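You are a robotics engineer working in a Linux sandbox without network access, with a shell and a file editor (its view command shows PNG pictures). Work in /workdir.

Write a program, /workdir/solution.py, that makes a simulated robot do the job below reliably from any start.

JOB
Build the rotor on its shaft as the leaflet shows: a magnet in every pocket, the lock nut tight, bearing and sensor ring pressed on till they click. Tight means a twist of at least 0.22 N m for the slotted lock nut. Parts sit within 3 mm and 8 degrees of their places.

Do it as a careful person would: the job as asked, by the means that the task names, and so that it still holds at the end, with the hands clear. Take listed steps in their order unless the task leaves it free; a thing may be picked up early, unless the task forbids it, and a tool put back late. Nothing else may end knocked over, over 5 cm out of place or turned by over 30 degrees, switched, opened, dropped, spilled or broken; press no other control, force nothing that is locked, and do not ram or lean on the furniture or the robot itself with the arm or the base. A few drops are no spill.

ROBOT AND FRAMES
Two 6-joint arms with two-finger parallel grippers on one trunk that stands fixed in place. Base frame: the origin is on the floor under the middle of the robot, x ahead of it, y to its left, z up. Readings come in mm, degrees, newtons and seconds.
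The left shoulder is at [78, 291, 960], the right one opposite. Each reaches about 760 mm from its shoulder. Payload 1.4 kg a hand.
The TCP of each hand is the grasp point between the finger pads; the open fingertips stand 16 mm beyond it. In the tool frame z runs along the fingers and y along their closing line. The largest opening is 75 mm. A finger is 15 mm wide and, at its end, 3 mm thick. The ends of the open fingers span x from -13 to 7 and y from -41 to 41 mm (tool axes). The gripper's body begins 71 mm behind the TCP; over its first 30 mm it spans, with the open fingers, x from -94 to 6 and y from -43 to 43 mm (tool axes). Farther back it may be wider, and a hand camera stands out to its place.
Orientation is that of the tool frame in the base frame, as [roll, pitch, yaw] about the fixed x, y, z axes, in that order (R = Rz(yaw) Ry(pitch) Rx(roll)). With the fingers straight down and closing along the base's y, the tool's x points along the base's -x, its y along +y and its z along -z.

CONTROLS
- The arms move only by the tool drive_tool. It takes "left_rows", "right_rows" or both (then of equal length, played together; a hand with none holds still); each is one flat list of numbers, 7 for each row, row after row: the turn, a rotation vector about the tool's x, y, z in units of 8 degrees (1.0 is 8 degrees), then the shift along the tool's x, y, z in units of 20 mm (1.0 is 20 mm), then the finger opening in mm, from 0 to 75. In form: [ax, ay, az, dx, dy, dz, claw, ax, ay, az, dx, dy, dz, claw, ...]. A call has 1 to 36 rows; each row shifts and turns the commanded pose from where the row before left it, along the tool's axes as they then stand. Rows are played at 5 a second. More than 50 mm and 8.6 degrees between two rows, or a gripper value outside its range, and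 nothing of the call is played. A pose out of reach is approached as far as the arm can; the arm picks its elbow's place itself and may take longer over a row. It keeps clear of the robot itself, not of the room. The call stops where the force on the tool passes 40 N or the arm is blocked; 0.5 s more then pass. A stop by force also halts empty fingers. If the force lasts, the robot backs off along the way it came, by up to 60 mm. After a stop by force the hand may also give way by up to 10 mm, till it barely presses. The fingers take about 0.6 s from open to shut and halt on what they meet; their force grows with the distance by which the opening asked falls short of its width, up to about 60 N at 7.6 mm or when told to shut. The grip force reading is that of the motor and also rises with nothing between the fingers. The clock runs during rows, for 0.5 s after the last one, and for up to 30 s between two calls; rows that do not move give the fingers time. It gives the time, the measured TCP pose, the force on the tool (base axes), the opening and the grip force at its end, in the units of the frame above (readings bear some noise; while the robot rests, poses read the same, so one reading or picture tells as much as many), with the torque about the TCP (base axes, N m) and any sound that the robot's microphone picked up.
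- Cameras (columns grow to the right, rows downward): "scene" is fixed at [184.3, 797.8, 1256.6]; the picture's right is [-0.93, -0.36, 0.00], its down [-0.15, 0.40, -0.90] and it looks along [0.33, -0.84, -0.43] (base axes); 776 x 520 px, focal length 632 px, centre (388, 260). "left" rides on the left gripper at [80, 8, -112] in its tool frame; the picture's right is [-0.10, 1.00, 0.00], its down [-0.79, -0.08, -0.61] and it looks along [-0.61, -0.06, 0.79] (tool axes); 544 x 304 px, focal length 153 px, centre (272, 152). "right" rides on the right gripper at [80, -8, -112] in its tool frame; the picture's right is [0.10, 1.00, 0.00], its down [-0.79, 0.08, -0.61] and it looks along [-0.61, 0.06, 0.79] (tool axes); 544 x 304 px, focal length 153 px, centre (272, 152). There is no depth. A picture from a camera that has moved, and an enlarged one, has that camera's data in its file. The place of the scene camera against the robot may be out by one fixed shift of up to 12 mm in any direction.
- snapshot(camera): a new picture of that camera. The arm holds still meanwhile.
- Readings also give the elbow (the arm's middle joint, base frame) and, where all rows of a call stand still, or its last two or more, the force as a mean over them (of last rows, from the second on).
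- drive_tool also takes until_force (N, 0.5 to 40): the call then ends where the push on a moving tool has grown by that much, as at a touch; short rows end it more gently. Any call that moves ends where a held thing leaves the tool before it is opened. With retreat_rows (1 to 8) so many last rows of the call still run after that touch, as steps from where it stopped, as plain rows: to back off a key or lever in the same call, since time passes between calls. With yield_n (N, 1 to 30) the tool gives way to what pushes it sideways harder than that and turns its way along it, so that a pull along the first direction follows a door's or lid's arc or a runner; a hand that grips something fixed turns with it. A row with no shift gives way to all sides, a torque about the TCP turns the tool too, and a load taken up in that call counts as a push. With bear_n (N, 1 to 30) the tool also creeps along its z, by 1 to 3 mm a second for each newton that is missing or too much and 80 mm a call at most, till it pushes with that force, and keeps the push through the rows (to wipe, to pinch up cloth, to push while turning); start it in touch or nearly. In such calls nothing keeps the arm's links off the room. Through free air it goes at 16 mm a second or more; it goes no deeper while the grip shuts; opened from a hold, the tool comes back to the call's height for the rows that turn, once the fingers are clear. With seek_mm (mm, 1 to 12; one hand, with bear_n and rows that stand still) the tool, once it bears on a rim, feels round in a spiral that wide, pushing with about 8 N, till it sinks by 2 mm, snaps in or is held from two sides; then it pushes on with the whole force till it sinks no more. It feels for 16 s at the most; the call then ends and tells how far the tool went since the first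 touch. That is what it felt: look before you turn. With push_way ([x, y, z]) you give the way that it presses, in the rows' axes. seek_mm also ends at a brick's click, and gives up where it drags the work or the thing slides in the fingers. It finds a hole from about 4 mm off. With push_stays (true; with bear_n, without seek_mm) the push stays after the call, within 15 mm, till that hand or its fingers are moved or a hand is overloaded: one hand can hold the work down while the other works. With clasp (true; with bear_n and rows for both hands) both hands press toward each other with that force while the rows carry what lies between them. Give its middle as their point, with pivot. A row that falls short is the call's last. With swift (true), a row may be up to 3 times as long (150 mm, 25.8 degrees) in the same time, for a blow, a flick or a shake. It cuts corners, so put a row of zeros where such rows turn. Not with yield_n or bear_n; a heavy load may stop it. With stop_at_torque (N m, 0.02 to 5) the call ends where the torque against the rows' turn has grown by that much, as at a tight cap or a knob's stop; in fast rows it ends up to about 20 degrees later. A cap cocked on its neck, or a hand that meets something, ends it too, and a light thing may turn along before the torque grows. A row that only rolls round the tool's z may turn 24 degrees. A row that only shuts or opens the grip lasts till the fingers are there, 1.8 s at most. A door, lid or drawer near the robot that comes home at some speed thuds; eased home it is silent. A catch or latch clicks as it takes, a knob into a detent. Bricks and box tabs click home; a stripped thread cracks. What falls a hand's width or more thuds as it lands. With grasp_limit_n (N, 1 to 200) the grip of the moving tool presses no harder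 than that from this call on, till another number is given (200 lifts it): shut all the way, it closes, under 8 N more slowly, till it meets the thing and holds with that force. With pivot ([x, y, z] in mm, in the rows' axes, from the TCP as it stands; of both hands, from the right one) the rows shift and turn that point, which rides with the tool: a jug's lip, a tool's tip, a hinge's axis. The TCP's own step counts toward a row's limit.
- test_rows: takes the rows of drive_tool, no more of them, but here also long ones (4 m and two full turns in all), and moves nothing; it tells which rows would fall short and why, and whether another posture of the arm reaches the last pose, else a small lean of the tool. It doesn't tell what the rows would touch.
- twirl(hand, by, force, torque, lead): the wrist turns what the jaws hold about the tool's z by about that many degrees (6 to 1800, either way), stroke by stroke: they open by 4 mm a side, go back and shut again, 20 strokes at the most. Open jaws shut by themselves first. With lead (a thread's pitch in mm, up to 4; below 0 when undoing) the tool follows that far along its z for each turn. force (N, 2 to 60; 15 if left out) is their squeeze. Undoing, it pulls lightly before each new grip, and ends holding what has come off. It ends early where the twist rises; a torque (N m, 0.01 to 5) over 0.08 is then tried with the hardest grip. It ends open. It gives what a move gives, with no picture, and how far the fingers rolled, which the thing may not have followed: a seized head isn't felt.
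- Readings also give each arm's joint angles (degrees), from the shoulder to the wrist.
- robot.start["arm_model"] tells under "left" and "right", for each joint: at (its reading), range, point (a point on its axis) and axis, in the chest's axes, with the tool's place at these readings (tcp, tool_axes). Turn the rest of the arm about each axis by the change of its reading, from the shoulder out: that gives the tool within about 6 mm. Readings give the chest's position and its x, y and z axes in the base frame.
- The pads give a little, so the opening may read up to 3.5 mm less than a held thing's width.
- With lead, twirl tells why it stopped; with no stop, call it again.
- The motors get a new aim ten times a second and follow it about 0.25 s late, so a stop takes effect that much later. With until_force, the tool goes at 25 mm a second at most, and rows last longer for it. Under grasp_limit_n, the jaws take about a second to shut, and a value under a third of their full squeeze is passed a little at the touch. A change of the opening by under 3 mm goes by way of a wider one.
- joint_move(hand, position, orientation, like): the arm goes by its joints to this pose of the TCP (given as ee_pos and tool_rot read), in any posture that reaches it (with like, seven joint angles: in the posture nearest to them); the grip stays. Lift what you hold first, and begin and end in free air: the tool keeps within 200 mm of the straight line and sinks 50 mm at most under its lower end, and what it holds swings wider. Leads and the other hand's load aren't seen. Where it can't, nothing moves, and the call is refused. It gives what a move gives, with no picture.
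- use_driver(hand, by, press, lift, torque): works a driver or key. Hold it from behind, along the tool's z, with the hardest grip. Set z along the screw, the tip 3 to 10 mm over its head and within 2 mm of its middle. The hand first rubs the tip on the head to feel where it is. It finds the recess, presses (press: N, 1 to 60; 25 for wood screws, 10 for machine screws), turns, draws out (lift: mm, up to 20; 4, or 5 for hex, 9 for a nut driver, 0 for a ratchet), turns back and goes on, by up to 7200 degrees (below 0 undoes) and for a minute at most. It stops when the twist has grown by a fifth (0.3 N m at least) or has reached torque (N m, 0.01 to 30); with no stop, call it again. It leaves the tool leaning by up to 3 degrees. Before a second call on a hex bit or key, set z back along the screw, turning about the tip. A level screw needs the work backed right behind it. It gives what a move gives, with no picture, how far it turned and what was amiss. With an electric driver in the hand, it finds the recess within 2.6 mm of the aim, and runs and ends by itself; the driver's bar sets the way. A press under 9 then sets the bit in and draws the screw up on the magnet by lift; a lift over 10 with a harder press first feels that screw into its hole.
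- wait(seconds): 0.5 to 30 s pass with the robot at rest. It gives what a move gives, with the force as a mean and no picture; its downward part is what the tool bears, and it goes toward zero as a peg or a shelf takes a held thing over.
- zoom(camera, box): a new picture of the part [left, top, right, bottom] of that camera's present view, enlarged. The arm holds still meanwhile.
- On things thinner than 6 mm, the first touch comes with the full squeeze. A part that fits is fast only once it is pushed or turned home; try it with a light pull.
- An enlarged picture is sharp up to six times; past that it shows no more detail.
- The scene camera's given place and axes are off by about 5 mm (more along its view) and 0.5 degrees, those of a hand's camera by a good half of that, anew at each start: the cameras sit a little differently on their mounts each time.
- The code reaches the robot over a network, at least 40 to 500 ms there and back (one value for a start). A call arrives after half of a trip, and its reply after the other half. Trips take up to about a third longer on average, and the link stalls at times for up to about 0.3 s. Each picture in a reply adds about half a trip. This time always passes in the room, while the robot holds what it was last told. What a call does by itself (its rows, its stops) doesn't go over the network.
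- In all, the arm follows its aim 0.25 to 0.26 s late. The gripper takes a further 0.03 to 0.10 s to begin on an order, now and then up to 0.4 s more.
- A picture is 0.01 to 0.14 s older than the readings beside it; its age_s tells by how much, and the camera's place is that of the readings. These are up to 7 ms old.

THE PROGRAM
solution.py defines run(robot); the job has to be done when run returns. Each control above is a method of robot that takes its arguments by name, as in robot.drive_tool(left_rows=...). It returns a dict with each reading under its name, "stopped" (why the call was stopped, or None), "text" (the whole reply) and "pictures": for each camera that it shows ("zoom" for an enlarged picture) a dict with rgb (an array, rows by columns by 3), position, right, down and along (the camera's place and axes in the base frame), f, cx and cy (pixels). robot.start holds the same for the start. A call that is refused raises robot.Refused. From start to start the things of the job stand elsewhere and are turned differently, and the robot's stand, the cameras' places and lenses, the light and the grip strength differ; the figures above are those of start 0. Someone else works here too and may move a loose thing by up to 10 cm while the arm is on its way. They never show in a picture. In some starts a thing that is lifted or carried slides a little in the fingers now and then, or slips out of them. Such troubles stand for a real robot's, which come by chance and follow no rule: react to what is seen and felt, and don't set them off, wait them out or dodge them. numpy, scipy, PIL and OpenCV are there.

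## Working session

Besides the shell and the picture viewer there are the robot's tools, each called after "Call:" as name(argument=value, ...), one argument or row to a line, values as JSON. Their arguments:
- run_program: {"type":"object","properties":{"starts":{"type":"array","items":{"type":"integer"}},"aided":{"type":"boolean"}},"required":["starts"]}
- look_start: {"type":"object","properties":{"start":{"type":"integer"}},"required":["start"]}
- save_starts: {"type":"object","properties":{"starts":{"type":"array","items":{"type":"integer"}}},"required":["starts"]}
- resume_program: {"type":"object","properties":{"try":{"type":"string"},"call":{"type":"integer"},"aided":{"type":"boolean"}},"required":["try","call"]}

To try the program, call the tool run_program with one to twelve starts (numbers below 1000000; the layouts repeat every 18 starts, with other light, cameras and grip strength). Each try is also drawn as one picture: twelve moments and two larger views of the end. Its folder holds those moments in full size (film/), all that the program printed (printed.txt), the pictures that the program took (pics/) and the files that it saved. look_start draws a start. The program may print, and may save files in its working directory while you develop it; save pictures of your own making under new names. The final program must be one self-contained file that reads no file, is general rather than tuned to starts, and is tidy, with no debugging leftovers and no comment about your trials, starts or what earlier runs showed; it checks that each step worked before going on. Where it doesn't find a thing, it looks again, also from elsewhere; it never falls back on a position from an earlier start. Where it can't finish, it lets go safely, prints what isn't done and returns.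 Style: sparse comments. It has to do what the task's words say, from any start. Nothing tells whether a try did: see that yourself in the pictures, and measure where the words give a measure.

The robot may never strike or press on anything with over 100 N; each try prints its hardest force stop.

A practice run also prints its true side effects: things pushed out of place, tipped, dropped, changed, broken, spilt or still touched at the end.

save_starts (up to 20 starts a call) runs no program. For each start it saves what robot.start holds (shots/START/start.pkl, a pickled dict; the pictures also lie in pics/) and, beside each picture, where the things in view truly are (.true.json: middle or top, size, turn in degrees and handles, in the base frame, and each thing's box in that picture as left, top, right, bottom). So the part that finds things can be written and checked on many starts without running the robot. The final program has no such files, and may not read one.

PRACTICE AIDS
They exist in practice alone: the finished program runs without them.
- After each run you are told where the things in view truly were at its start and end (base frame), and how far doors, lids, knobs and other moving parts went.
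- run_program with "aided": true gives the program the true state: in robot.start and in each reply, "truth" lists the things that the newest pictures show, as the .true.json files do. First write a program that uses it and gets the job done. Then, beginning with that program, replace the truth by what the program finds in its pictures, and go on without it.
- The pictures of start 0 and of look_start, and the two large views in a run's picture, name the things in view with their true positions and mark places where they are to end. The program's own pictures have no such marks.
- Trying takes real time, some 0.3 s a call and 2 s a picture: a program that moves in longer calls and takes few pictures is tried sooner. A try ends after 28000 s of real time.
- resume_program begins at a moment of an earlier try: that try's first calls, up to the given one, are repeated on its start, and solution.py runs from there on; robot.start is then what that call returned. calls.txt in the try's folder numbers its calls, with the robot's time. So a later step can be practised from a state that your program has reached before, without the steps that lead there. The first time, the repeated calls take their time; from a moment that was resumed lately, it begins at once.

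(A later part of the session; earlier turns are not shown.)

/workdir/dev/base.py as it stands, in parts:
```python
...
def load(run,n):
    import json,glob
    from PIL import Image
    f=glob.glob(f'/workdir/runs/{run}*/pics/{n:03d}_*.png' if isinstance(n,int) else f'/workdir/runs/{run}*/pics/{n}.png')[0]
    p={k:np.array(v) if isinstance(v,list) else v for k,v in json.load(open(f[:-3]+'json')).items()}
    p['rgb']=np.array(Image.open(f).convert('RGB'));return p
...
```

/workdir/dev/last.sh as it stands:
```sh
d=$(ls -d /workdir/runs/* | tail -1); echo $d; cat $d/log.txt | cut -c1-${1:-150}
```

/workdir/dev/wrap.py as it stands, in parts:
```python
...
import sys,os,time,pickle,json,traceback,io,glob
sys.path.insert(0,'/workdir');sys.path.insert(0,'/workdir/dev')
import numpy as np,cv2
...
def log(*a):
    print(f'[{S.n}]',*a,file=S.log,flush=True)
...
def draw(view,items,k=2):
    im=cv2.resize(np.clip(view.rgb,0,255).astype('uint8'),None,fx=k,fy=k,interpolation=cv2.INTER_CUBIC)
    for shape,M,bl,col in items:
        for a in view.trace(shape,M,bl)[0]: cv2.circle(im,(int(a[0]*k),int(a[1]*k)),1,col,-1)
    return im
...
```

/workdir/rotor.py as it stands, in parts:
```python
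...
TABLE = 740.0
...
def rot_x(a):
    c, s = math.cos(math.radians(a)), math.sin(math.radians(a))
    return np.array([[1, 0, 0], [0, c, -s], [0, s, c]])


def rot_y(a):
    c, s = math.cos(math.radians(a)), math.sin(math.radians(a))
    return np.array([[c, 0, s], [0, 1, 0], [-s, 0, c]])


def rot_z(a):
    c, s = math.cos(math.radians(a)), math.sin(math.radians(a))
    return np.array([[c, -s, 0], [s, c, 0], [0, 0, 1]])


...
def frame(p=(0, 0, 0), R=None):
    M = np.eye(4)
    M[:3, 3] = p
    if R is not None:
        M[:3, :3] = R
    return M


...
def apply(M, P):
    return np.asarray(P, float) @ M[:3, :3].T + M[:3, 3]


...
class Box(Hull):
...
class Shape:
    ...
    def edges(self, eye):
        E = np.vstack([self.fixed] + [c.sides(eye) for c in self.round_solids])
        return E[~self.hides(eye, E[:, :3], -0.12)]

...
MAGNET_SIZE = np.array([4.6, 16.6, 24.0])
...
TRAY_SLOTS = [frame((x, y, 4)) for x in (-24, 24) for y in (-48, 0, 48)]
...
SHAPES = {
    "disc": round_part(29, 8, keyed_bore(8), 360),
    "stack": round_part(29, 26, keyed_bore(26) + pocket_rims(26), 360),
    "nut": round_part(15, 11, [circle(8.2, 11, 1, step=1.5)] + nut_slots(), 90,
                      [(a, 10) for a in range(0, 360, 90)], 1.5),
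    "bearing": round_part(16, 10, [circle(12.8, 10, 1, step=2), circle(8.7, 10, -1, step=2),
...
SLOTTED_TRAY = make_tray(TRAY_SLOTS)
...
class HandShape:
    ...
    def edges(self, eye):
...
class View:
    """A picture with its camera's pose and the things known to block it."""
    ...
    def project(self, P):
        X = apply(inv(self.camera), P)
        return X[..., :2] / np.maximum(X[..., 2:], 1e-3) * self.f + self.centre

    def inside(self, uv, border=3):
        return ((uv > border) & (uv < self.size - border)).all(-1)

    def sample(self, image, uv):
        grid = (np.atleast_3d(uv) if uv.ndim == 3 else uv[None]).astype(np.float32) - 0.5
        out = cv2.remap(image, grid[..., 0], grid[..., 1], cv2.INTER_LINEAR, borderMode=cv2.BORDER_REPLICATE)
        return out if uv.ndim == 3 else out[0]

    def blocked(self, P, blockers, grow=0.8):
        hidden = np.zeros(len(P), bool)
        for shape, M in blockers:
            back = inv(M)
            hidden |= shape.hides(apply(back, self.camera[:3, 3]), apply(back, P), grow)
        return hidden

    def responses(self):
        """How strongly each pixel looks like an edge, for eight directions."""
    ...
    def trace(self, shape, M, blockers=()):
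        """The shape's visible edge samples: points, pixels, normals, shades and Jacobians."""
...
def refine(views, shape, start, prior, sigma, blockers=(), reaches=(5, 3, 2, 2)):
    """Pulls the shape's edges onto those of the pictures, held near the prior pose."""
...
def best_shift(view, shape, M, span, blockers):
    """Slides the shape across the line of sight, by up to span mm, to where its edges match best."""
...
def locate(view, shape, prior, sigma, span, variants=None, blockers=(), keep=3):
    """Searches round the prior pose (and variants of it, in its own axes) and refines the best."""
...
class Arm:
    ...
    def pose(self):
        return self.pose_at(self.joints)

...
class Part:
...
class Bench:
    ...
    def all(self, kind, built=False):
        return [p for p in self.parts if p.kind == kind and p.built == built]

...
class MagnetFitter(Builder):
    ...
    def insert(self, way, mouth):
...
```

Call:
resume_program(
  try="031_start0",
  call=420,
  aided=true,
)

```text
start 0: the program ran to its end; ended at 826 s after 111 calls; force stops 0; side effects: none; picture: runs/039_start0/film.png
truly, at the start (base frame, mm): balance disc middle [587.0, 90.0, 744.0], turned -92.0 degrees; lamination stack middle [512.0, 292.0, 753.0], turned 83.0 degrees; magnet blank middle [313.0, 284.0, 756.0], turned -18.0 degrees; magnet blank middle [299.0, 238.0, 756.0], turned -18.0 degrees; magnet blank middle [284.0, 192.0, 756.0], turned -18.0 degrees; magnet blank middle [359.0, 269.0, 756.0], turned -18.0 degrees; magnet blank middle [344.0, 224.0, 756.0], turned -18.0 degrees; magnet blank middle [330.0, 178.0, 756.0], turned -18.0 degrees; lamination stack middle [427.0, -228.0, 753.0], turned -92.0 degrees; magnet blank middle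 [412.0, -28.0, 756.0], turned 7.0 degrees; magnet blank middle [418.0, -75.0, 756.0], turned 7.0 degrees; magnet blank middle [424.0, -123.0, 756.0], turned 7.0 degrees; magnet blank middle [460.0, -22.0, 756.0], turned 7.0 degrees; magnet blank middle [465.0, -69.0, 756.0], turned 7.0 degrees; magnet blank middle [471.0, -117.0, 756.0], turned 7.0 degrees; balance disc middle [301.0, -160.0, 744.0], turned 87.0 degrees
truly, at the end (base frame, mm): balance disc middle [480.0, 100.0, 795.0], turned -87.0 degrees; lamination stack middle [480.0, 100.0, 838.0], turned -91.0 degrees; magnet blank middle [586.0, 232.0, 742.0], turned 115.0 degrees; magnet blank middle [284.0, 192.0, 756.0], turned -16.0 degrees; magnet blank middle [358.0, 271.0, 756.0], turned -17.0 degrees; magnet blank middle [302.0, 195.0, 754.0], turned -119.0 degrees; lamination stack middle [480.0, 100.0, 812.0], turned -92.0 degrees; magnet blank middle [546.0, 58.0, 742.0], turned -155.0 degrees; magnet blank middle [416.0, -74.0, 756.0], turned 8.0 degrees; magnet blank middle [410.0, -106.0, 760.0], turned 15.0 degrees; magnet blank middle [457.0, -65.0, 764.0], turned 8.0 degrees; balance disc middle [480.0, 100.0, 855.0], turned -91.0 degrees; slotted lock nut middle [733.0, -74.0, 745.0], turned 62.0 degrees; rotor bearing middle [584.0, 163.0, 745.0], turned -121.0 degrees; sensor ring middle [344.0, -302.0, 745.0], turned 83.0 degrees; magnet holder middle [321.0, 231.0, 746.0], turned -107.0 degrees
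calls 531 real 213 in calls 207
```

```bash
cd /workdir; sh dev/last.sh 260 | grep "DROP\|SKIP\|PLAN\|TEXT\|Trace" | tail -30; python3 - <<'EOF'
import pickle,glob,sys,cv2,numpy as np
sys.path.insert(0,'/workdir')
d=pickle.load(open(glob.glob('/workdir/runs/039*/data.pkl')[0],'rb'))
ims=[]
for n,tag,cam,v,tr,parts in d:
    im=cv2.resize(np.clip(v.rgb,0,255).astype('uint8'),(435,243))[...,::-1].copy();cv2.putText(im,f'{n} {tag} {cam}',(3,15),0,.5,(0,255,255),2);ims.append(im)
while len(ims)%4: ims.append(ims[0]*0)
cv2.imwrite('v/a.png',np.vstack([np.hstack(ims[i:i+4]) for i in range(0,len(ims),4)]))
EOF
```

```text
[420] PLAN magnet 0.846379556240396 left 5 16.6 -16.543167791449477 -16.543167791449477 False
[437] DROP 0 [356.41 269.76] [([358.0, 271.0, 756.0], -17.0, 0), ([344.0, 224.0, 756.0], -17.0, 0)]
[437] PLAN magnet 0.731649122801464 left 5 16.6 -16.538339502390226 -16.538339502390226 False
[453] DROP 1 [342.41 224.15] [([284.0, 192.0, 756.0], -16.0, 4), ([358.0, 271.0, 756.0], -17.0, 0), ([300.0, 195.0, 754.0], -119.0, 90)]
[453] PLAN magnet 0.9586047534322124 left 5 16.6 -16.32973821428933 -16.32973821428933 False
[467] DROP 2 [281.89 190.58] [([284.0, 192.0, 756.0], -16.0, 0), ([302.0, 195.0, 754.0], -119.0, 90)]
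[469] PLAN magnet 1.2050666171159312 right 5 16.6 7.15395919426961 7.15395919426961 False
[485] DROP 3 [459.55 -62.63] [([416.0, -72.0, 756.0], 8.0, 0), ([422.0, -119.0, 756.0], 8.0, 0), ([457.0, -63.0, 764.0], 7.0, 0)]
[485] PLAN magnet 1.1896651774094857 right 10 16.6 8.290618061708036 8.290618061708036 False
[502] DROP 4 [411.65 -71.64] [([416.0, -72.0, 756.0], 8.0, 0), ([422.0, -120.0, 756.0], 8.0, 0), ([457.0, -63.0, 764.0], 7.0, 0)]
[502] PLAN magnet 0.9058718625119093 right 10 16.6 8.091158425731164 8.091158425731164 False
[521] DROP 5 [ 417.33 -118.59] [([416.0, -74.0, 756.0], 8.0, 0), ([410.0, -106.0, 760.0], 15.0, 90), ([457.0, -65.0, 764.0], 8.0, 0)]
```

View /workdir/v/a.png

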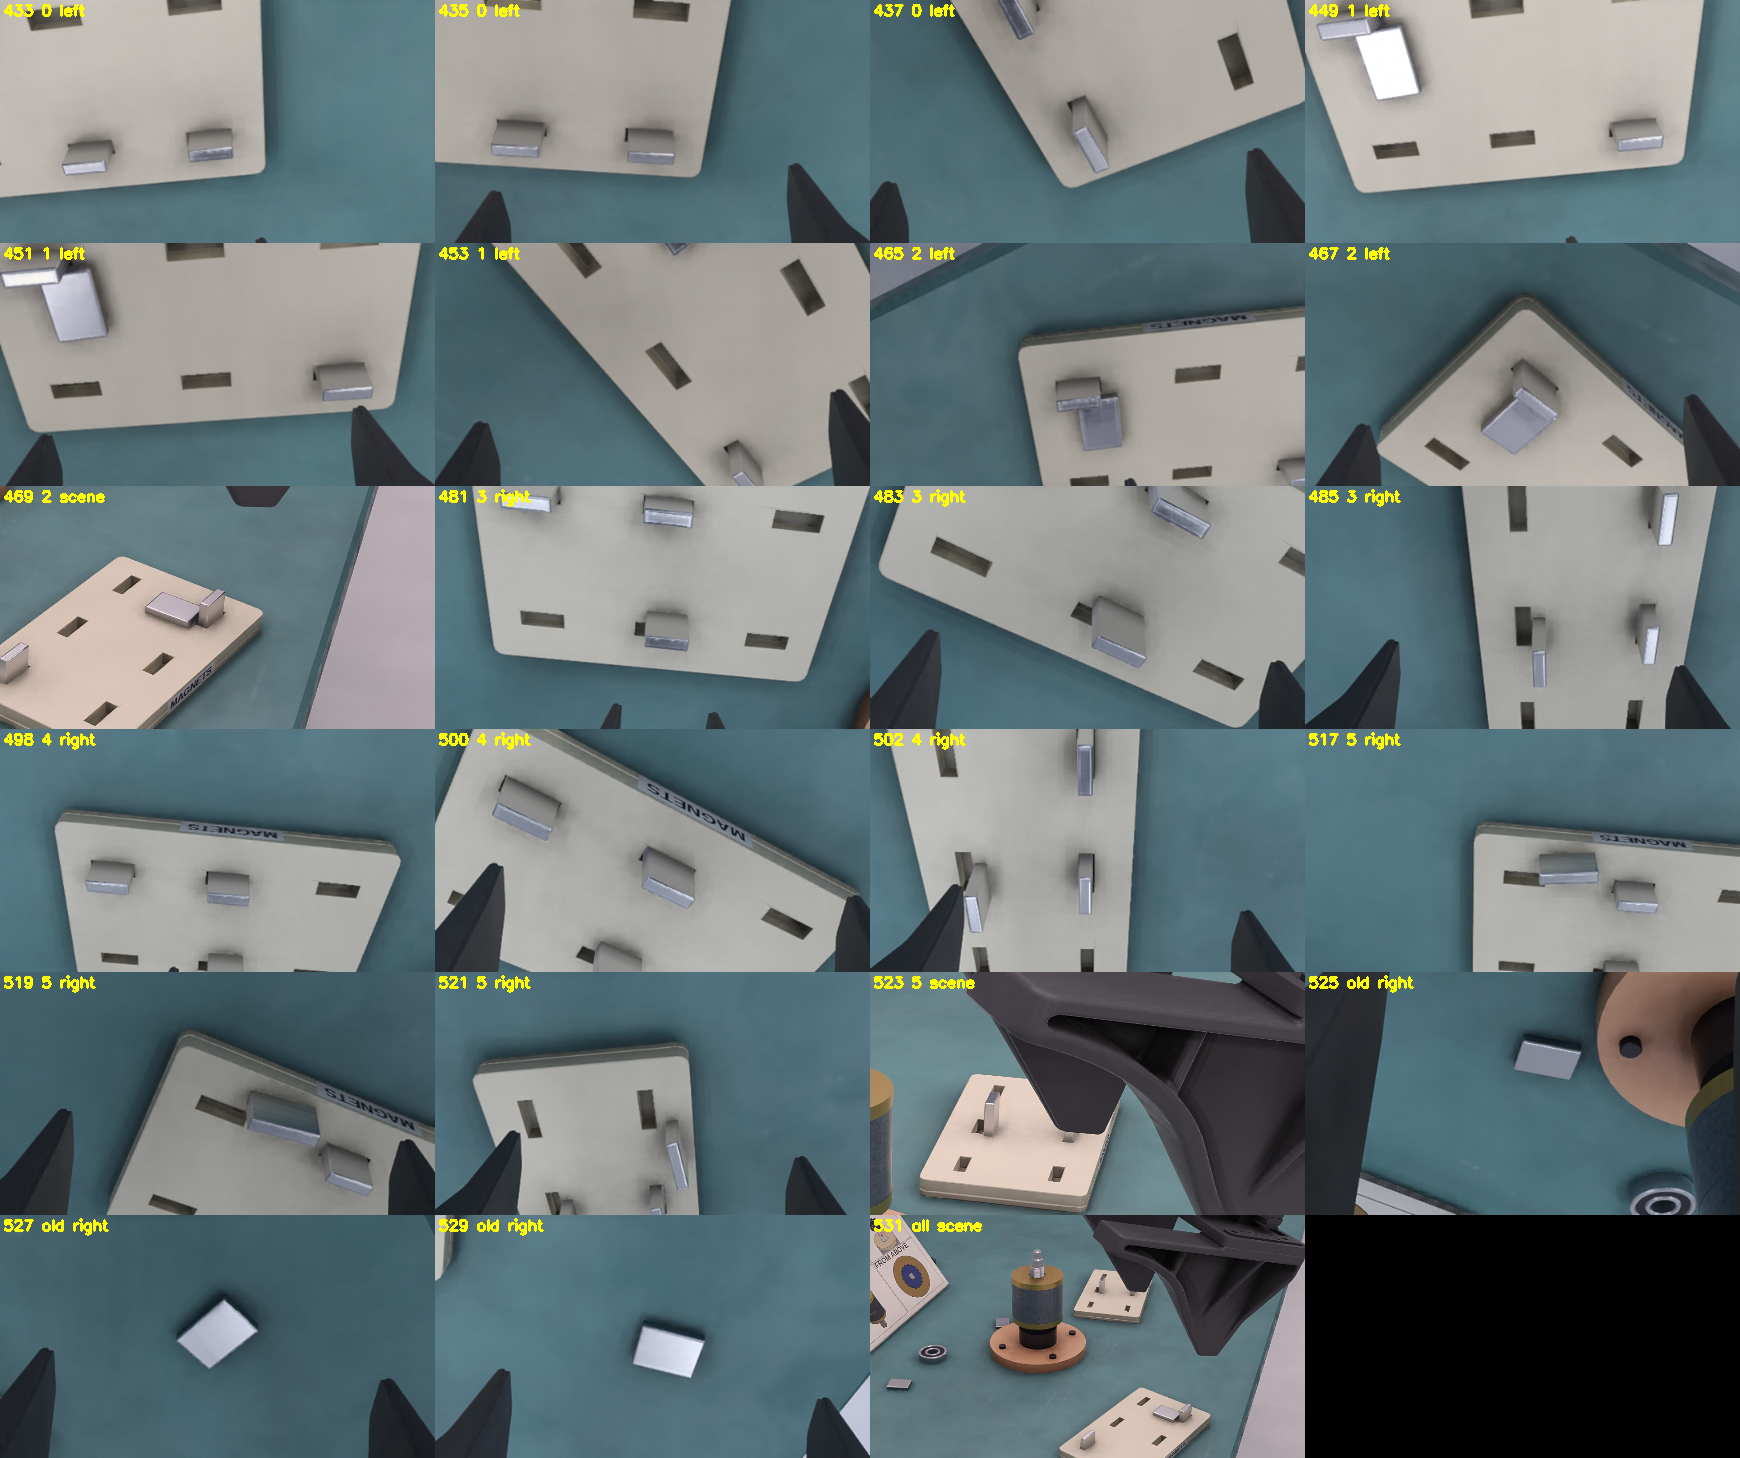

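```bash
cd /workdir; cat > dev/st1.py <<'EOF'
import pickle,glob,sys,cv2,time,numpy as np
sys.path.insert(0,'/workdir');sys.path.insert(0,'/workdir/dev')
from rotor import *
from wrap import draw
np.set_printoptions(precision=2,suppress=True,linewidth=200)
d=pickle.load(open(glob.glob('/workdir/runs/039*/data.pkl')[0],'rb'))
MAG=SHAPES['magnet']
RESTS=[rot_z(a)@R for R in (rot_y(90),rot_x(90),np.eye(3)) for a in range(0,180,12)]
def settled(R,spot,floor):
    return frame([*spot,floor+abs(R[2])@MAGNET_SIZE/2],R)@frame((0,0,-12))
def scan(view,spot,radius,parts):
    near=[p for p in parts if norm(p.spot-spot)<radius+110]
    cloud=np.vstack([apply(p.pose,p.shape.cloud()) for p in near if p.kind!='magnet']+[np.array([[0,0,TABLE]])])
    bl=[(p.shape,p.pose) for p in near]
    def floor(xy): return cloud[norm(cloud[:,:2]-xy,axis=1)<4,2].max(initial=TABLE)
    steps=np.arange(-(radius//20),radius//20+1)*20
    rough=[]
    for dx,dy in itertools.product(steps,steps):
        xy=spot+[dx,dy]
        for R in RESTS:
            M=settled(R,xy,floor(xy));s,N=best_shift(view,MAG,M,12,bl)
            rough.append((s,N,R))
    rough.sort(key=lambda r:-r[0]);out=[]
    for s,N,R in rough[:40]:
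        c=apply(N,[0,0,12]);ray=c-view.camera[:3,3]
        for _ in range(2):
            h=floor(c[:2])+abs(R[2])@MAGNET_SIZE/2;c=c+ray*(h-c[2])/ray[2]
        M=settled(R,c[:2],floor(c[:2]))
        sig=np.r_[np.where(abs(R[2])>.9,1.2,8),np.where(abs(R[2])>.9,10,1.5)]
        f=refine([view],MAG,M,M,sig,[b for b in bl],(7,5,3,2,2))
        whole=len(MAG.edges(apply(inv(f.pose),view.camera[:3,3])))
        out.append((f.score*min(1,f.count/whole/.8),s,f,whole))
    return sorted(out,key=lambda o:-o[0]),bl
spots={0:(356,270),1:(320,205),2:(290,195),3:(459,-63),4:(412,-72),5:(417,-118)}
ims=[]
for n,tag,cam,v,tr,parts in d:
    if len(sys.argv)>1 and str(n) not in sys.argv[1:]: continue
    P=[]
    for k,M in parts:
        p=Part('ring' if k=='junk' else k,M)
        if k!='junk': P.append(p)
    spot=np.array(spots.get(tag,(546,58) if n==525 else (308,-10)),float)
    for p in P:
        if p.kind=='tray' and norm(p.spot-spot)<100:
            f=locate(v,SLOTTED_TRAY,p.pose,[8,8,3,.7,.7,4],8);old=p.pose;p.pose=f.pose
            for m in P:
                if m.kind=='magnet' and norm(m.spot-p.spot)<70: m.pose=f.pose@inv(old)@m.pose
    t=time.time();o,bl=scan(v,spot,40,P)
    print(n,tag,'%.1fs'%(time.time()-t),[(t['centre'],t['yaw'],t['tilt']) for t in tr if 'magnet bl' in t['name'] and norm(np.array(t['centre'][:2])-spot)<60])
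    seen=[];items=[]
    for sc,s,f,w in o:
        c=apply(f.pose,[0,0,12]);k=int(np.argmax(abs(f.pose[2,:3])))
        if any(norm(c-a)<4 and k==kk for a,kk in seen): continue
        seen.append((c,k))
        if len(seen)<=4: print('    %.2f rough %.2f'%(sc,s),c.round(),'flat edge stand'.split()[k],f.count,w);items.append((MAG,f.pose,bl,[(255,0,0),(0,255,0),(0,0,255),(255,255,0)][len(seen)-1]))
    im=draw(v,items[:2]);im=cv2.resize(im,(544,304),interpolation=cv2.INTER_AREA)[...,::-1].copy();cv2.putText(im,str(n),(3,15),0,.5,(0,255,255),2);ims.append(im)
while len(ims)%3: ims.append(ims[0]*0)
cv2.imwrite('/workdir/v/a.png',np.vstack([np.hstack(ims[i:i+3]) for i in range(0,len(ims),3)]))
EOF
python3 dev/st1.py 435 451 465 467 469 483 485 517 519 521 525 527
```

```text
435 0 2.5s [([358.0, 271.0, 756.0], -17.0, 0), ([344.0, 224.0, 756.0], -17.0, 0)]
    0.66 rough 0.29 [337. 226. 767.] stand 122 141
    0.62 rough 0.32 [351. 271. 766.] stand 142 142
    0.59 rough 0.29 [337. 299. 764.] edge 148 148
    0.58 rough 0.29 [348. 272. 764.] stand 114 141
451 1 2.1s [([284.0, 192.0, 756.0], -16.0, 4), ([300.0, 195.0, 754.0], -119.0, 90)]
    0.54 rough 0.47 [295. 194. 755.] flat 71 141
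    0.46 rough 0.32 [349. 224. 754.] flat 91 125
    0.41 rough 0.50 [278. 193. 762.] stand 94 141
    0.40 rough 0.28 [325. 229. 768.] stand 124 142
465 2 2.1s [([284.0, 192.0, 756.0], -16.0, 0), ([302.0, 195.0, 754.0], -119.0, 90)]
    0.71 rough 0.31 [299. 193. 756.] flat 98 122
    0.59 rough 0.34 [297. 194. 766.] stand 116 142
    0.58 rough 0.29 [287. 165. 765.] stand 125 147
    0.52 rough 0.29 [291. 163. 758.] edge 111 147
467 2 2.1s [([284.0, 192.0, 756.0], -16.0, 0), ([302.0, 195.0, 754.0], -119.0, 90)]
    0.61 rough 0.30 [299. 193. 754.] flat 90 141
    0.51 rough 0.28 [268. 195. 755.] flat 125 141
    0.47 rough 0.26 [277. 233. 761.] flat 129 141
    0.45 rough 0.24 [278. 231. 758.] flat 141 141
469 2 2.8s [([284.0, 192.0, 756.0], -16.0, 0), ([302.0, 195.0, 754.0], -119.0, 90)]
    0.67 rough 0.26 [279. 208. 766.] stand 117 141
    0.60 rough 0.37 [299. 195. 753.] flat 86 141
    0.52 rough 0.42 [297. 182. 756.] flat 96 141
    0.50 rough 0.28 [282. 250. 757.] flat 127 141
483 3 2.4s [([416.0, -72.0, 756.0], 8.0, 0), ([457.0, -63.0, 764.0], 7.0, 0)]
    0.64 rough 0.27 [454. -59. 763.] stand 115 141
    0.44 rough 0.28 [ 476. -112.  753.] flat 90 128
    0.43 rough 0.26 [ 468. -107.  763.] flat 142 142
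    0.36 rough 0.29 [ 453. -113.  769.] stand 142 142
485 3 2.5s [([416.0, -72.0, 756.0], 8.0, 0), ([457.0, -63.0, 764.0], 7.0, 0)]
    0.55 rough 0.38 [474. -26. 766.] stand 96 149
    0.55 rough 0.36 [482. -70. 753.] edge 106 147
    0.48 rough 0.36 [459. -62. 763.] edge 144 146
    0.46 rough 0.37 [453. -33. 758.] edge 97 141
517 5 2.4s [([416.0, -74.0, 756.0], 8.0, 0), ([410.0, -106.0, 760.0], 15.0, 90)]
    0.64 rough 0.30 [ 452. -138.  766.] stand 123 148
    0.64 rough 0.34 [ 410. -103.  754.] edge 82 123
    0.63 rough 0.39 [ 451. -138.  762.] edge 134 149
    0.60 rough 0.30 [ 409. -131.  753.] flat 121 124
519 5 2.4s [([416.0, -74.0, 756.0], 8.0, 0), ([410.0, -106.0, 760.0], 15.0, 90)]
    0.60 rough 0.37 [ 410. -102.  754.] edge 90 141
    0.56 rough 0.32 [ 407. -134.  758.] flat 141 141
    0.45 rough 0.43 [ 451. -136.  761.] edge 136 142
    0.44 rough 0.34 [ 439. -138.  761.] edge 136 142
521 5 2.4s [([416.0, -74.0, 756.0], 8.0, 0), ([410.0, -106.0, 760.0], 15.0, 90)]
    0.68 rough 0.49 [ 402. -106.  765.] stand 148 148
    0.67 rough 0.43 [ 403. -114.  765.] stand 148 148
    0.66 rough 0.54 [400. -90. 764.] stand 119 149
    0.65 rough 0.40 [ 403. -114.  763.] edge 148 149
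525 old 3.6s [([546.0, 58.0, 742.0], -155.0, 90)]
    0.89 rough 0.34 [545.  64. 738.] flat 141 141
    0.52 rough 0.31 [543.  63. 744.] edge 143 143
    0.46 rough 0.30 [546.  61. 742.] flat 141 141
    0.37 rough 0.30 [498.  59. 765.] stand 118 143
527 old 2.6s [([308.0, -10.0, 742.0], -145.0, 90)]
    0.80 rough 0.27 [306.  -6. 739.] flat 141 141
    0.47 rough 0.31 [300.  -5. 743.] flat 141 141
    0.38 rough 0.25 [307.  -4. 743.] flat 141 141
    0.35 rough 0.15 [301. -13. 753.] stand 141 141
```

View /workdir/v/a.png

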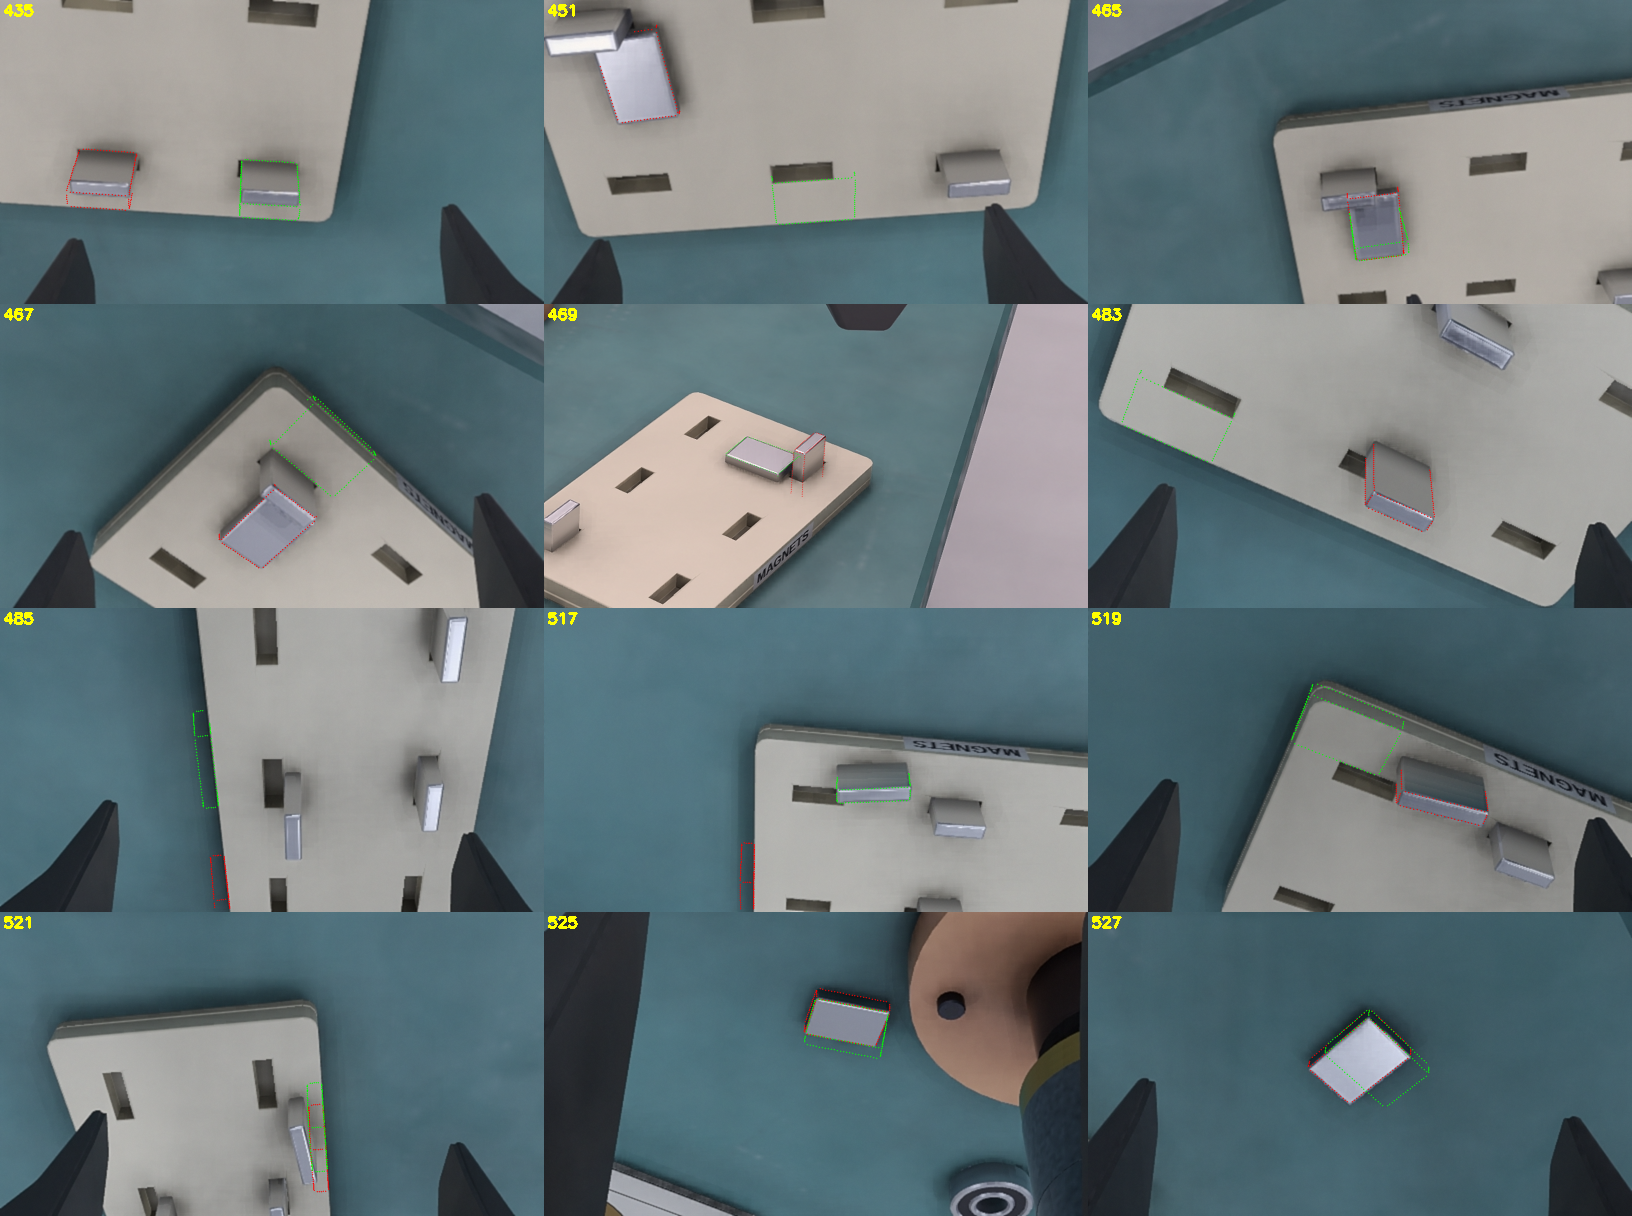

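```bash
cd /workdir; cat > dev/st2.py <<'EOF'
import pickle,glob,sys,cv2,time,numpy as np
sys.path.insert(0,'/workdir');sys.path.insert(0,'/workdir/dev')
from rotor import *
from wrap import draw
np.set_printoptions(precision=2,suppress=True,linewidth=200)
d=pickle.load(open(glob.glob('/workdir/runs/039*/data.pkl')[0],'rb'))
MAG=SHAPES['magnet']
def strange(view,parts):
    """How unlike the table, the trays and the fixture's base each pixel is; nan where hidden"""
    logs=np.log(cv2.GaussianBlur(view.rgb,(0,0),1.0)+8)
    c=np.dstack([logs.mean(2),logs[...,0]-logs[...,1],logs[...,2]-logs[...,1]])
    def mask(P,grow=0):
        m=np.zeros(c.shape[:2],np.uint8)
        if (apply(inv(view.camera),P)[:,2]>10).all():
            cv2.fillConvexPoly(m,cv2.convexHull(view.project(P).clip(-9999,9999).astype(np.int32)),1)
        return cv2.dilate(m,np.ones((2*grow+1,)*2,np.uint8))>0
    known=np.zeros(c.shape[:2],bool);bare=~known;grounds=[]
    for p in parts:
        whole=mask(apply(p.pose,p.shape.cloud()),3);bare&=~whole
        if p.kind=='tray':
            top=mask(apply(p.pose,Box((-40,40),(-68,68),(11.7,11.8)).corners));grounds.append((top,.2));known|=whole&~top
            for S in TRAY_SLOTS: known|=mask(apply(p.pose@S,Box((-3,3),(-9,9),(7.7,7.8)).corners),2)
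        else: known|=whole
    out=np.ones(c.shape[:2],np.float32)
    for m,light in grounds+[(bare&(c[...,1]<-.1),.5)]:
        if m.sum()>500: out=np.minimum(out,(norm((c-np.median(c[m],0))/[light,.09,.09],axis=2)-.5).clip(0,1)*1.5)
    return np.where(known,np.minimum(out,.3),out).astype(np.float32)
spots={0:(356,270),1:(320,205),2:(290,195),3:(459,-63),4:(412,-72),5:(417,-118)}
ims=[];groups={}
for n,tag,cam,v,tr,parts in d:
    P=[Part(k,M) for k,M in parts if k!='junk']
    if tag in(0,1,2,3,4,5):
        spot=np.array(spots[tag],float)
        for p in P:
            if p.kind=='tray' and norm(p.spot-spot)<100:
                f=locate(v,SLOTTED_TRAY,p.pose,[8,8,3,.7,.7,4],8);v.camera=p.pose@inv(f.pose)@v.camera
    elif n in(527,529): spot=np.array([308,-10.])
    else: continue
    for t in tr:
        if 'magnet bl' in t['name'] and norm(np.array(t['centre'][:2])-spot)>30 and tag in range(6) and not(tag==1 and t['tilt']==90) and not any(p.kind=='magnet' and norm(p.spot-t['centre'][:2])<9 for p in P) and t['tilt']==0 and t['centre'][2]==756:
            T=min([p for p in P if p.kind=='tray'],key=lambda p:norm(p.spot-spot));P.append(Part('magnet',min([T.pose@S for S in TRAY_SLOTS],key=lambda M:norm(M[:2,3]-t['centre'][:2]))))
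    v.F=strange(v,P);groups.setdefault(tag,[]).append((n,v,P,spot,tr))
    im=cv2.resize((v.F*255).astype('uint8'),(363,203));cv2.putText(im,str(n),(3,15),0,.5,128,2);ims.append(im)
pickle.dump(groups,open('/workdir/v/groups.pkl','wb'))
while len(ims)%4: ims.append(ims[0]*0)
cv2.imwrite('/workdir/v/a.png',np.vstack([np.hstack(ims[i:i+4]) for i in range(0,len(ims),4)]))
EOF
python3 dev/st2.py
```

```text
(no output)
```

View /workdir/v/a.png

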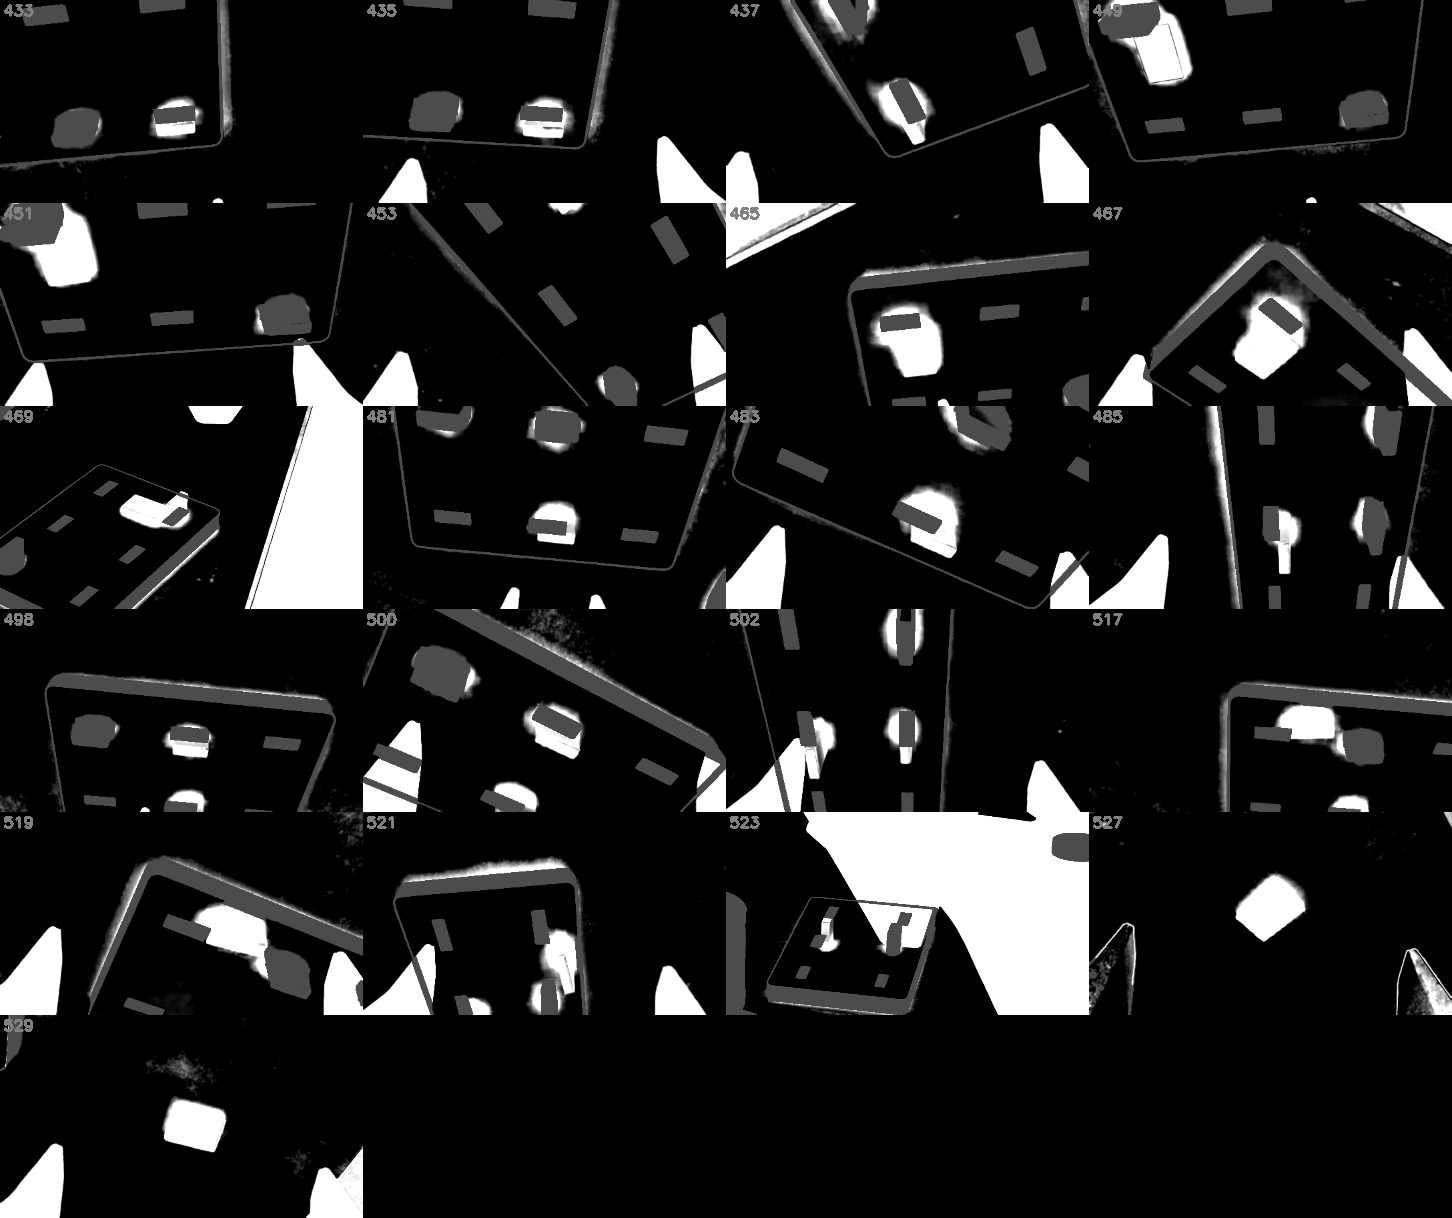

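```bash
cd /workdir; sed -i '/for S in TRAY_SLOTS: known/d' dev/st2.py; python3 dev/st2.py; cat > dev/st3.py <<'EOF'
import pickle,glob,sys,cv2,time,numpy as np
sys.path.insert(0,'/workdir');sys.path.insert(0,'/workdir/dev')
from rotor import *
from wrap import draw
np.set_printoptions(precision=2,suppress=True,linewidth=200)
G=pickle.load(open('/workdir/v/groups.pkl','rb'));MAG=SHAPES['magnet']
def attitudes():
    for pitch in range(0,91,15):
        for roll in range(-75,91,15) if pitch<90 else [0]:
            if pitch==0 and roll<0 or (pitch==75 and roll%45) or (pitch==60 and roll%30): continue
            step=15
            for yaw in range(0,180 if pitch%90==0 and roll%90==0 else 360,step): yield rot_z(yaw)@rot_y(pitch)@rot_x(roll)
ATT=list(attitudes());print(len(ATT))
def lattice(*r): return np.array(list(itertools.product(*r)),float)
def blobs(views,spot,bl):
    P=lattice(range(-60,61,3),range(-60,61,3),range(2,33,3))+[*spot,TABLE]
    tot,cnt=np.zeros(len(P)),np.zeros(len(P))
    for v in views:
        uv=v.project(P);ok=v.inside(uv)&~v.blocked(P,v.blockers+bl,0)
        s=4*v.f/norm(P.mean(0)-v.camera[:3,3])
        tot+=ok*np.log(v.sample(cv2.GaussianBlur(v.F,(0,0),s),uv)+.05);cnt+=ok
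    sc=np.exp(tot/np.maximum(cnt,1))*(cnt>=2)*(.7+.1*cnt);out=[]
    while sc.max()>.45 and len(out)<3:
        i=sc.argmax();near=(norm(P-P[i],axis=1)<12)&(sc>.85*sc[i]);out.append((P[near].mean(0),sc[i]));sc[norm(P[:,:2]-P[i,:2],axis=1)<16]=0
    return out
def search(views,c,bl):
    offs=lattice(*[np.arange(-7,7.1,1)]*2,np.arange(-9,9.1,1));prep=[]
    for v in views:
        uv=v.project(c[None])[0]
        if not v.inside(uv,15): continue
        k=1.6*norm(c-v.camera[:3,3])/v.f
        A=np.array([[k,0,64-k*(uv[0]-.5)-.5],[0,k,64-k*(uv[1]-.5)-.5]])
        w=View(dict(rgb=cv2.warpAffine(cv2.GaussianBlur(v.rgb,(0,0),.35/k),A,(128,128),borderMode=cv2.BORDER_REPLICATE),f=v.f*k,cx=64+k*(v.centre[0]-uv[0]),cy=64+k*(v.centre[1]-uv[1])),v.camera)
        F=cv2.warpAffine(v.F,A,(128,128));maps=np.array(w.responses())*(.3+.7*cv2.dilate(F,np.ones((3,3))))
        win=np.lib.stride_tricks.sliding_window_view(np.pad(maps,((0,0),(24,24),(24,24))),(49,49),(1,2))
        sh=(w.project(c+offs)-64).round().astype(int).clip(-24,24)+24
        prep.append((w,win,sh))
    res=[]
    for R in ATT:
        M=frame(c,R)@frame((0,0,-12));tot=0
        for w,win,sh in prep:
            uv,n,_,_=w.trace(MAG,M);uv,n=uv[::2].astype(int),n[::2]
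            b=np.round(np.arctan2(n[:,1],n[:,0])*8/math.pi).astype(int)%8
            tot=tot+win[b,uv[:,1],uv[:,0]].mean(0)[sh[:,1],sh[:,0]]
        i=np.argmax(tot);res.append((tot[i]/len(prep),frame(offs[i])@M))
    res.sort(key=lambda r:-r[0]);out=[]
    for s,M in res[:25]:
        f=refine(views,MAG,M,M,[3,3,3,10,10,10],bl,(7,5,3,3));
        fs=[refine([v],MAG,f.pose,f.pose,[.7,.7,.7,1,1,1],bl,(3,2,2)) for v in views]
        P=apply(f.pose,MAG.cloud()*[.6,.85,.85]+[0,0,1.8]);fg=[]
        for v in views:
            ok=v.inside(v.project(P))&~v.blocked(P,v.blockers+bl,0)
            if ok.any(): fg+=list(v.sample(v.F,v.project(P[ok])))
        out.append((sum(g.score*g.count for g in fs)/max(200,sum(g.count for g in fs))*np.mean(fg or [0]),s,f))
    return sorted(out,key=lambda o:-o[0])
ims=[]
for tag,g in G.items():
    g=[x for x in g if x[0] not in(523,)];views=[x[1] for x in g];P,spot,tr=g[-1][2:];bl=[(p.shape,p.pose) for p in P if norm(p.spot-spot)<160]
    print(tag,[(t['centre'],t['yaw'],t['tilt']) for x in g[-2:] for t in x[4] if 'magnet bl' in t['name'] and norm(np.array(t['centre'][:2])-spot)<50])
    t=time.time();items=[]
    for c,s in blobs(views,spot,bl):
        o=search(views,c,bl);print('  blob',c.round(),'%.2f'%s,'t %.1f'%(time.time()-t))
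        for sc,s,f in o[:1]+[x for x in o if abs(abs(x[2].pose[2,:3])-abs(o[0][2].pose[2,:3])).max()>.2][:1]: print('      %.2f %.2f'%(sc,s),apply(f.pose,[0,0,12]).round(1),abs(f.pose[2,:3]))
        items.append((MAG,o[0][2].pose,bl,(255,0,0) if o[0][0]>.5 else (0,255,0)))
    for v in (views+views)[:3]: ims.append(cv2.resize(draw(v,items),(490,274),interpolation=cv2.INTER_AREA)[...,::-1])
cv2.imwrite('/workdir/v/a.png',np.vstack([np.hstack(ims[i:i+3]) for i in range(0,len(ims)-3,3)]))
EOF
python3 dev/st3.py
```

```text
1260
0 [([358.0, 271.0, 756.0], -17.0, 0), ([344.0, 224.0, 756.0], -17.0, 0), ([358.0, 271.0, 756.0], -17.0, 0), ([344.0, 224.0, 756.0], -17.0, 0)]
  blob [354. 270. 758.] 0.98 t 1.7
      0.64 0.28 [356.7 269.8 756.3] [0.22 0.03 0.98]
      0.43 0.26 [354.7 273.5 759.8] [0.03 1.   0.08]
  blob [308. 282. 757.] 0.76 t 3.0
      0.42 0.22 [306.8 281.2 745.3] [0.02 0.21 0.98]
      0.32 0.25 [308.1 286.7 748.3] [0.06 1.   0.04]
  blob [296. 241. 756.] 0.61 t 3.8
      0.34 0.37 [297.4 237.  748.9] [0.41 0.16 0.9 ]
      0.23 0.33 [289.  236.6 751.4] [0.   0.26 0.97]
1 [([284.0, 192.0, 756.0], -16.0, 4), ([300.0, 195.0, 754.0], -119.0, 90), ([284.0, 192.0, 756.0], -16.0, 4), ([300.0, 195.0, 754.0], -119.0, 90)]
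  blob [297. 197. 759.] 0.93 t 1.5
      0.64 0.41 [295.9 194.4 755.3] [0.92 0.31 0.24]
      0.60 0.43 [295.7 194.8 755.9] [0.99 0.05 0.16]
  blob [285. 207. 770.] 0.84 t 3.0
      0.49 0.37 [291.9 199.1 766.7] [0.59 0.31 0.75]
      0.47 0.42 [292.4 199.7 768.8] [0.82 0.31 0.47]
  blob [294. 236. 756.] 0.78 t 4.2
      0.19 0.29 [293.  230.3 753.3] [0.22 0.94 0.26]
      0.17 0.32 [293.  237.9 767.2] [0.05 0.07 1.  ]
2 [([284.0, 192.0, 756.0], -16.0, 0), ([302.0, 195.0, 754.0], -119.0, 90), ([284.0, 192.0, 756.0], -16.0, 0), ([302.0, 195.0, 754.0], -119.0, 90)]
  blob [290. 193. 757.] 1.04 t 2.1
      0.71 0.29 [299.2 193.2 756.2] [1.   0.01 0.06]
      0.47 0.29 [297.4 196.3 751.3] [0.8 0.6 0. ]
  blob [307. 193. 756.] 0.91 t 3.9
      0.72 0.34 [299.3 193.2 756.2] [1.   0.   0.06]
      0.68 0.27 [300.4 193.  752.4] [0.86 0.04 0.51]
  blob [276. 184. 760.] 0.71 t 5.8
      0.47 0.25 [282.6 192.  760.5] [0.51 0.76 0.4 ]
      0.46 0.28 [282.9 191.3 758. ] [0.45 0.05 0.89]
3 [([416.0, -72.0, 756.0], 8.0, 0), ([457.0, -63.0, 764.0], 7.0, 0), ([416.0, -72.0, 756.0], 8.0, 0), ([457.0, -63.0, 764.0], 7.0, 0)]
  blob [455. -60. 756.] 0.98 t 2.2
      0.68 0.24 [453.7 -58.8 762. ] [0.01 0.02 1.  ]
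      0.42 0.29 [458.5 -58.8 758.7] [0.04 1.   0.01]
  blob [ 466. -110.  756.] 0.59 t 4.2
      0.42 0.26 [ 468.1 -109.1  750.5] [0.51 0.05 0.86]
      0.30 0.25 [ 464.6 -110.6  756.4] [0.5  0.31 0.81]
  blob [452. -16. 755.] 0.54 t 5.8
      0.37 0.34 [452.  -16.9 754.1] [0.51 0.09 0.86]
      0.28 0.44 [455.   -9.4 745.6] [0.5  0.43 0.75]
4 [([416.0, -72.0, 756.0], 8.0, 0), ([422.0, -120.0, 756.0], 8.0, 0), ([457.0, -63.0, 764.0], 7.0, 0), ([416.0, -72.0, 756.0], 8.0, 0), ([422.0, -120.0, 756.0], 8.0, 0), ([457.0, -63.0, 764.0], 7.0, 0)]
  blob [413. -70. 758.] 0.95 t 2.1
      0.38 0.35 [413.9 -70.6 748. ] [0.46 0.09 0.88]
      0.36 0.24 [412.9 -67.3 758.6] [0.03 0.99 0.13]
  blob [452. -62. 757.] 0.85 t 3.6
      0.42 0.25 [451.6 -58.3 748.1] [0.35 0.1  0.93]
      0.38 0.25 [456.8 -55.3 757.2] [0.25 0.97 0.08]
  blob [445. -74. 771.] 0.52 t 5.1
      0.37 0.19 [451.5 -66.5 773.7] [0.   0.05 1.  ]
      0.27 0.21 [451.6 -63.2 770.4] [0.64 0.6  0.48]
5 [([416.0, -74.0, 756.0], 8.0, 0), ([410.0, -106.0, 760.0], 15.0, 90), ([416.0, -74.0, 756.0], 8.0, 0), ([410.0, -106.0, 760.0], 15.0, 90)]
  blob [ 407. -104.  758.] 1.01 t 2.1
      0.67 0.29 [ 406.6 -102.7  759.8] [0.   1.   0.06]
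      0.46 0.35 [411.3 -99.7 747.6] [0.46 0.88 0.13]Traceback (most recent call last):
  File "/workdir/dev/st3.py", line 62, in <module>
    o=search(views,c,bl);print('  blob',c.round(),'%.2f'%s,'t %.1f'%(time.time()-t))
  File "/workdir/dev/st3.py", line 45, in search
    i=np.argmax(tot);res.append((tot[i]/len(prep),frame(offs[i])@M))
                                 ~~~^^^
TypeError: 'int' object is not subscriptable
```

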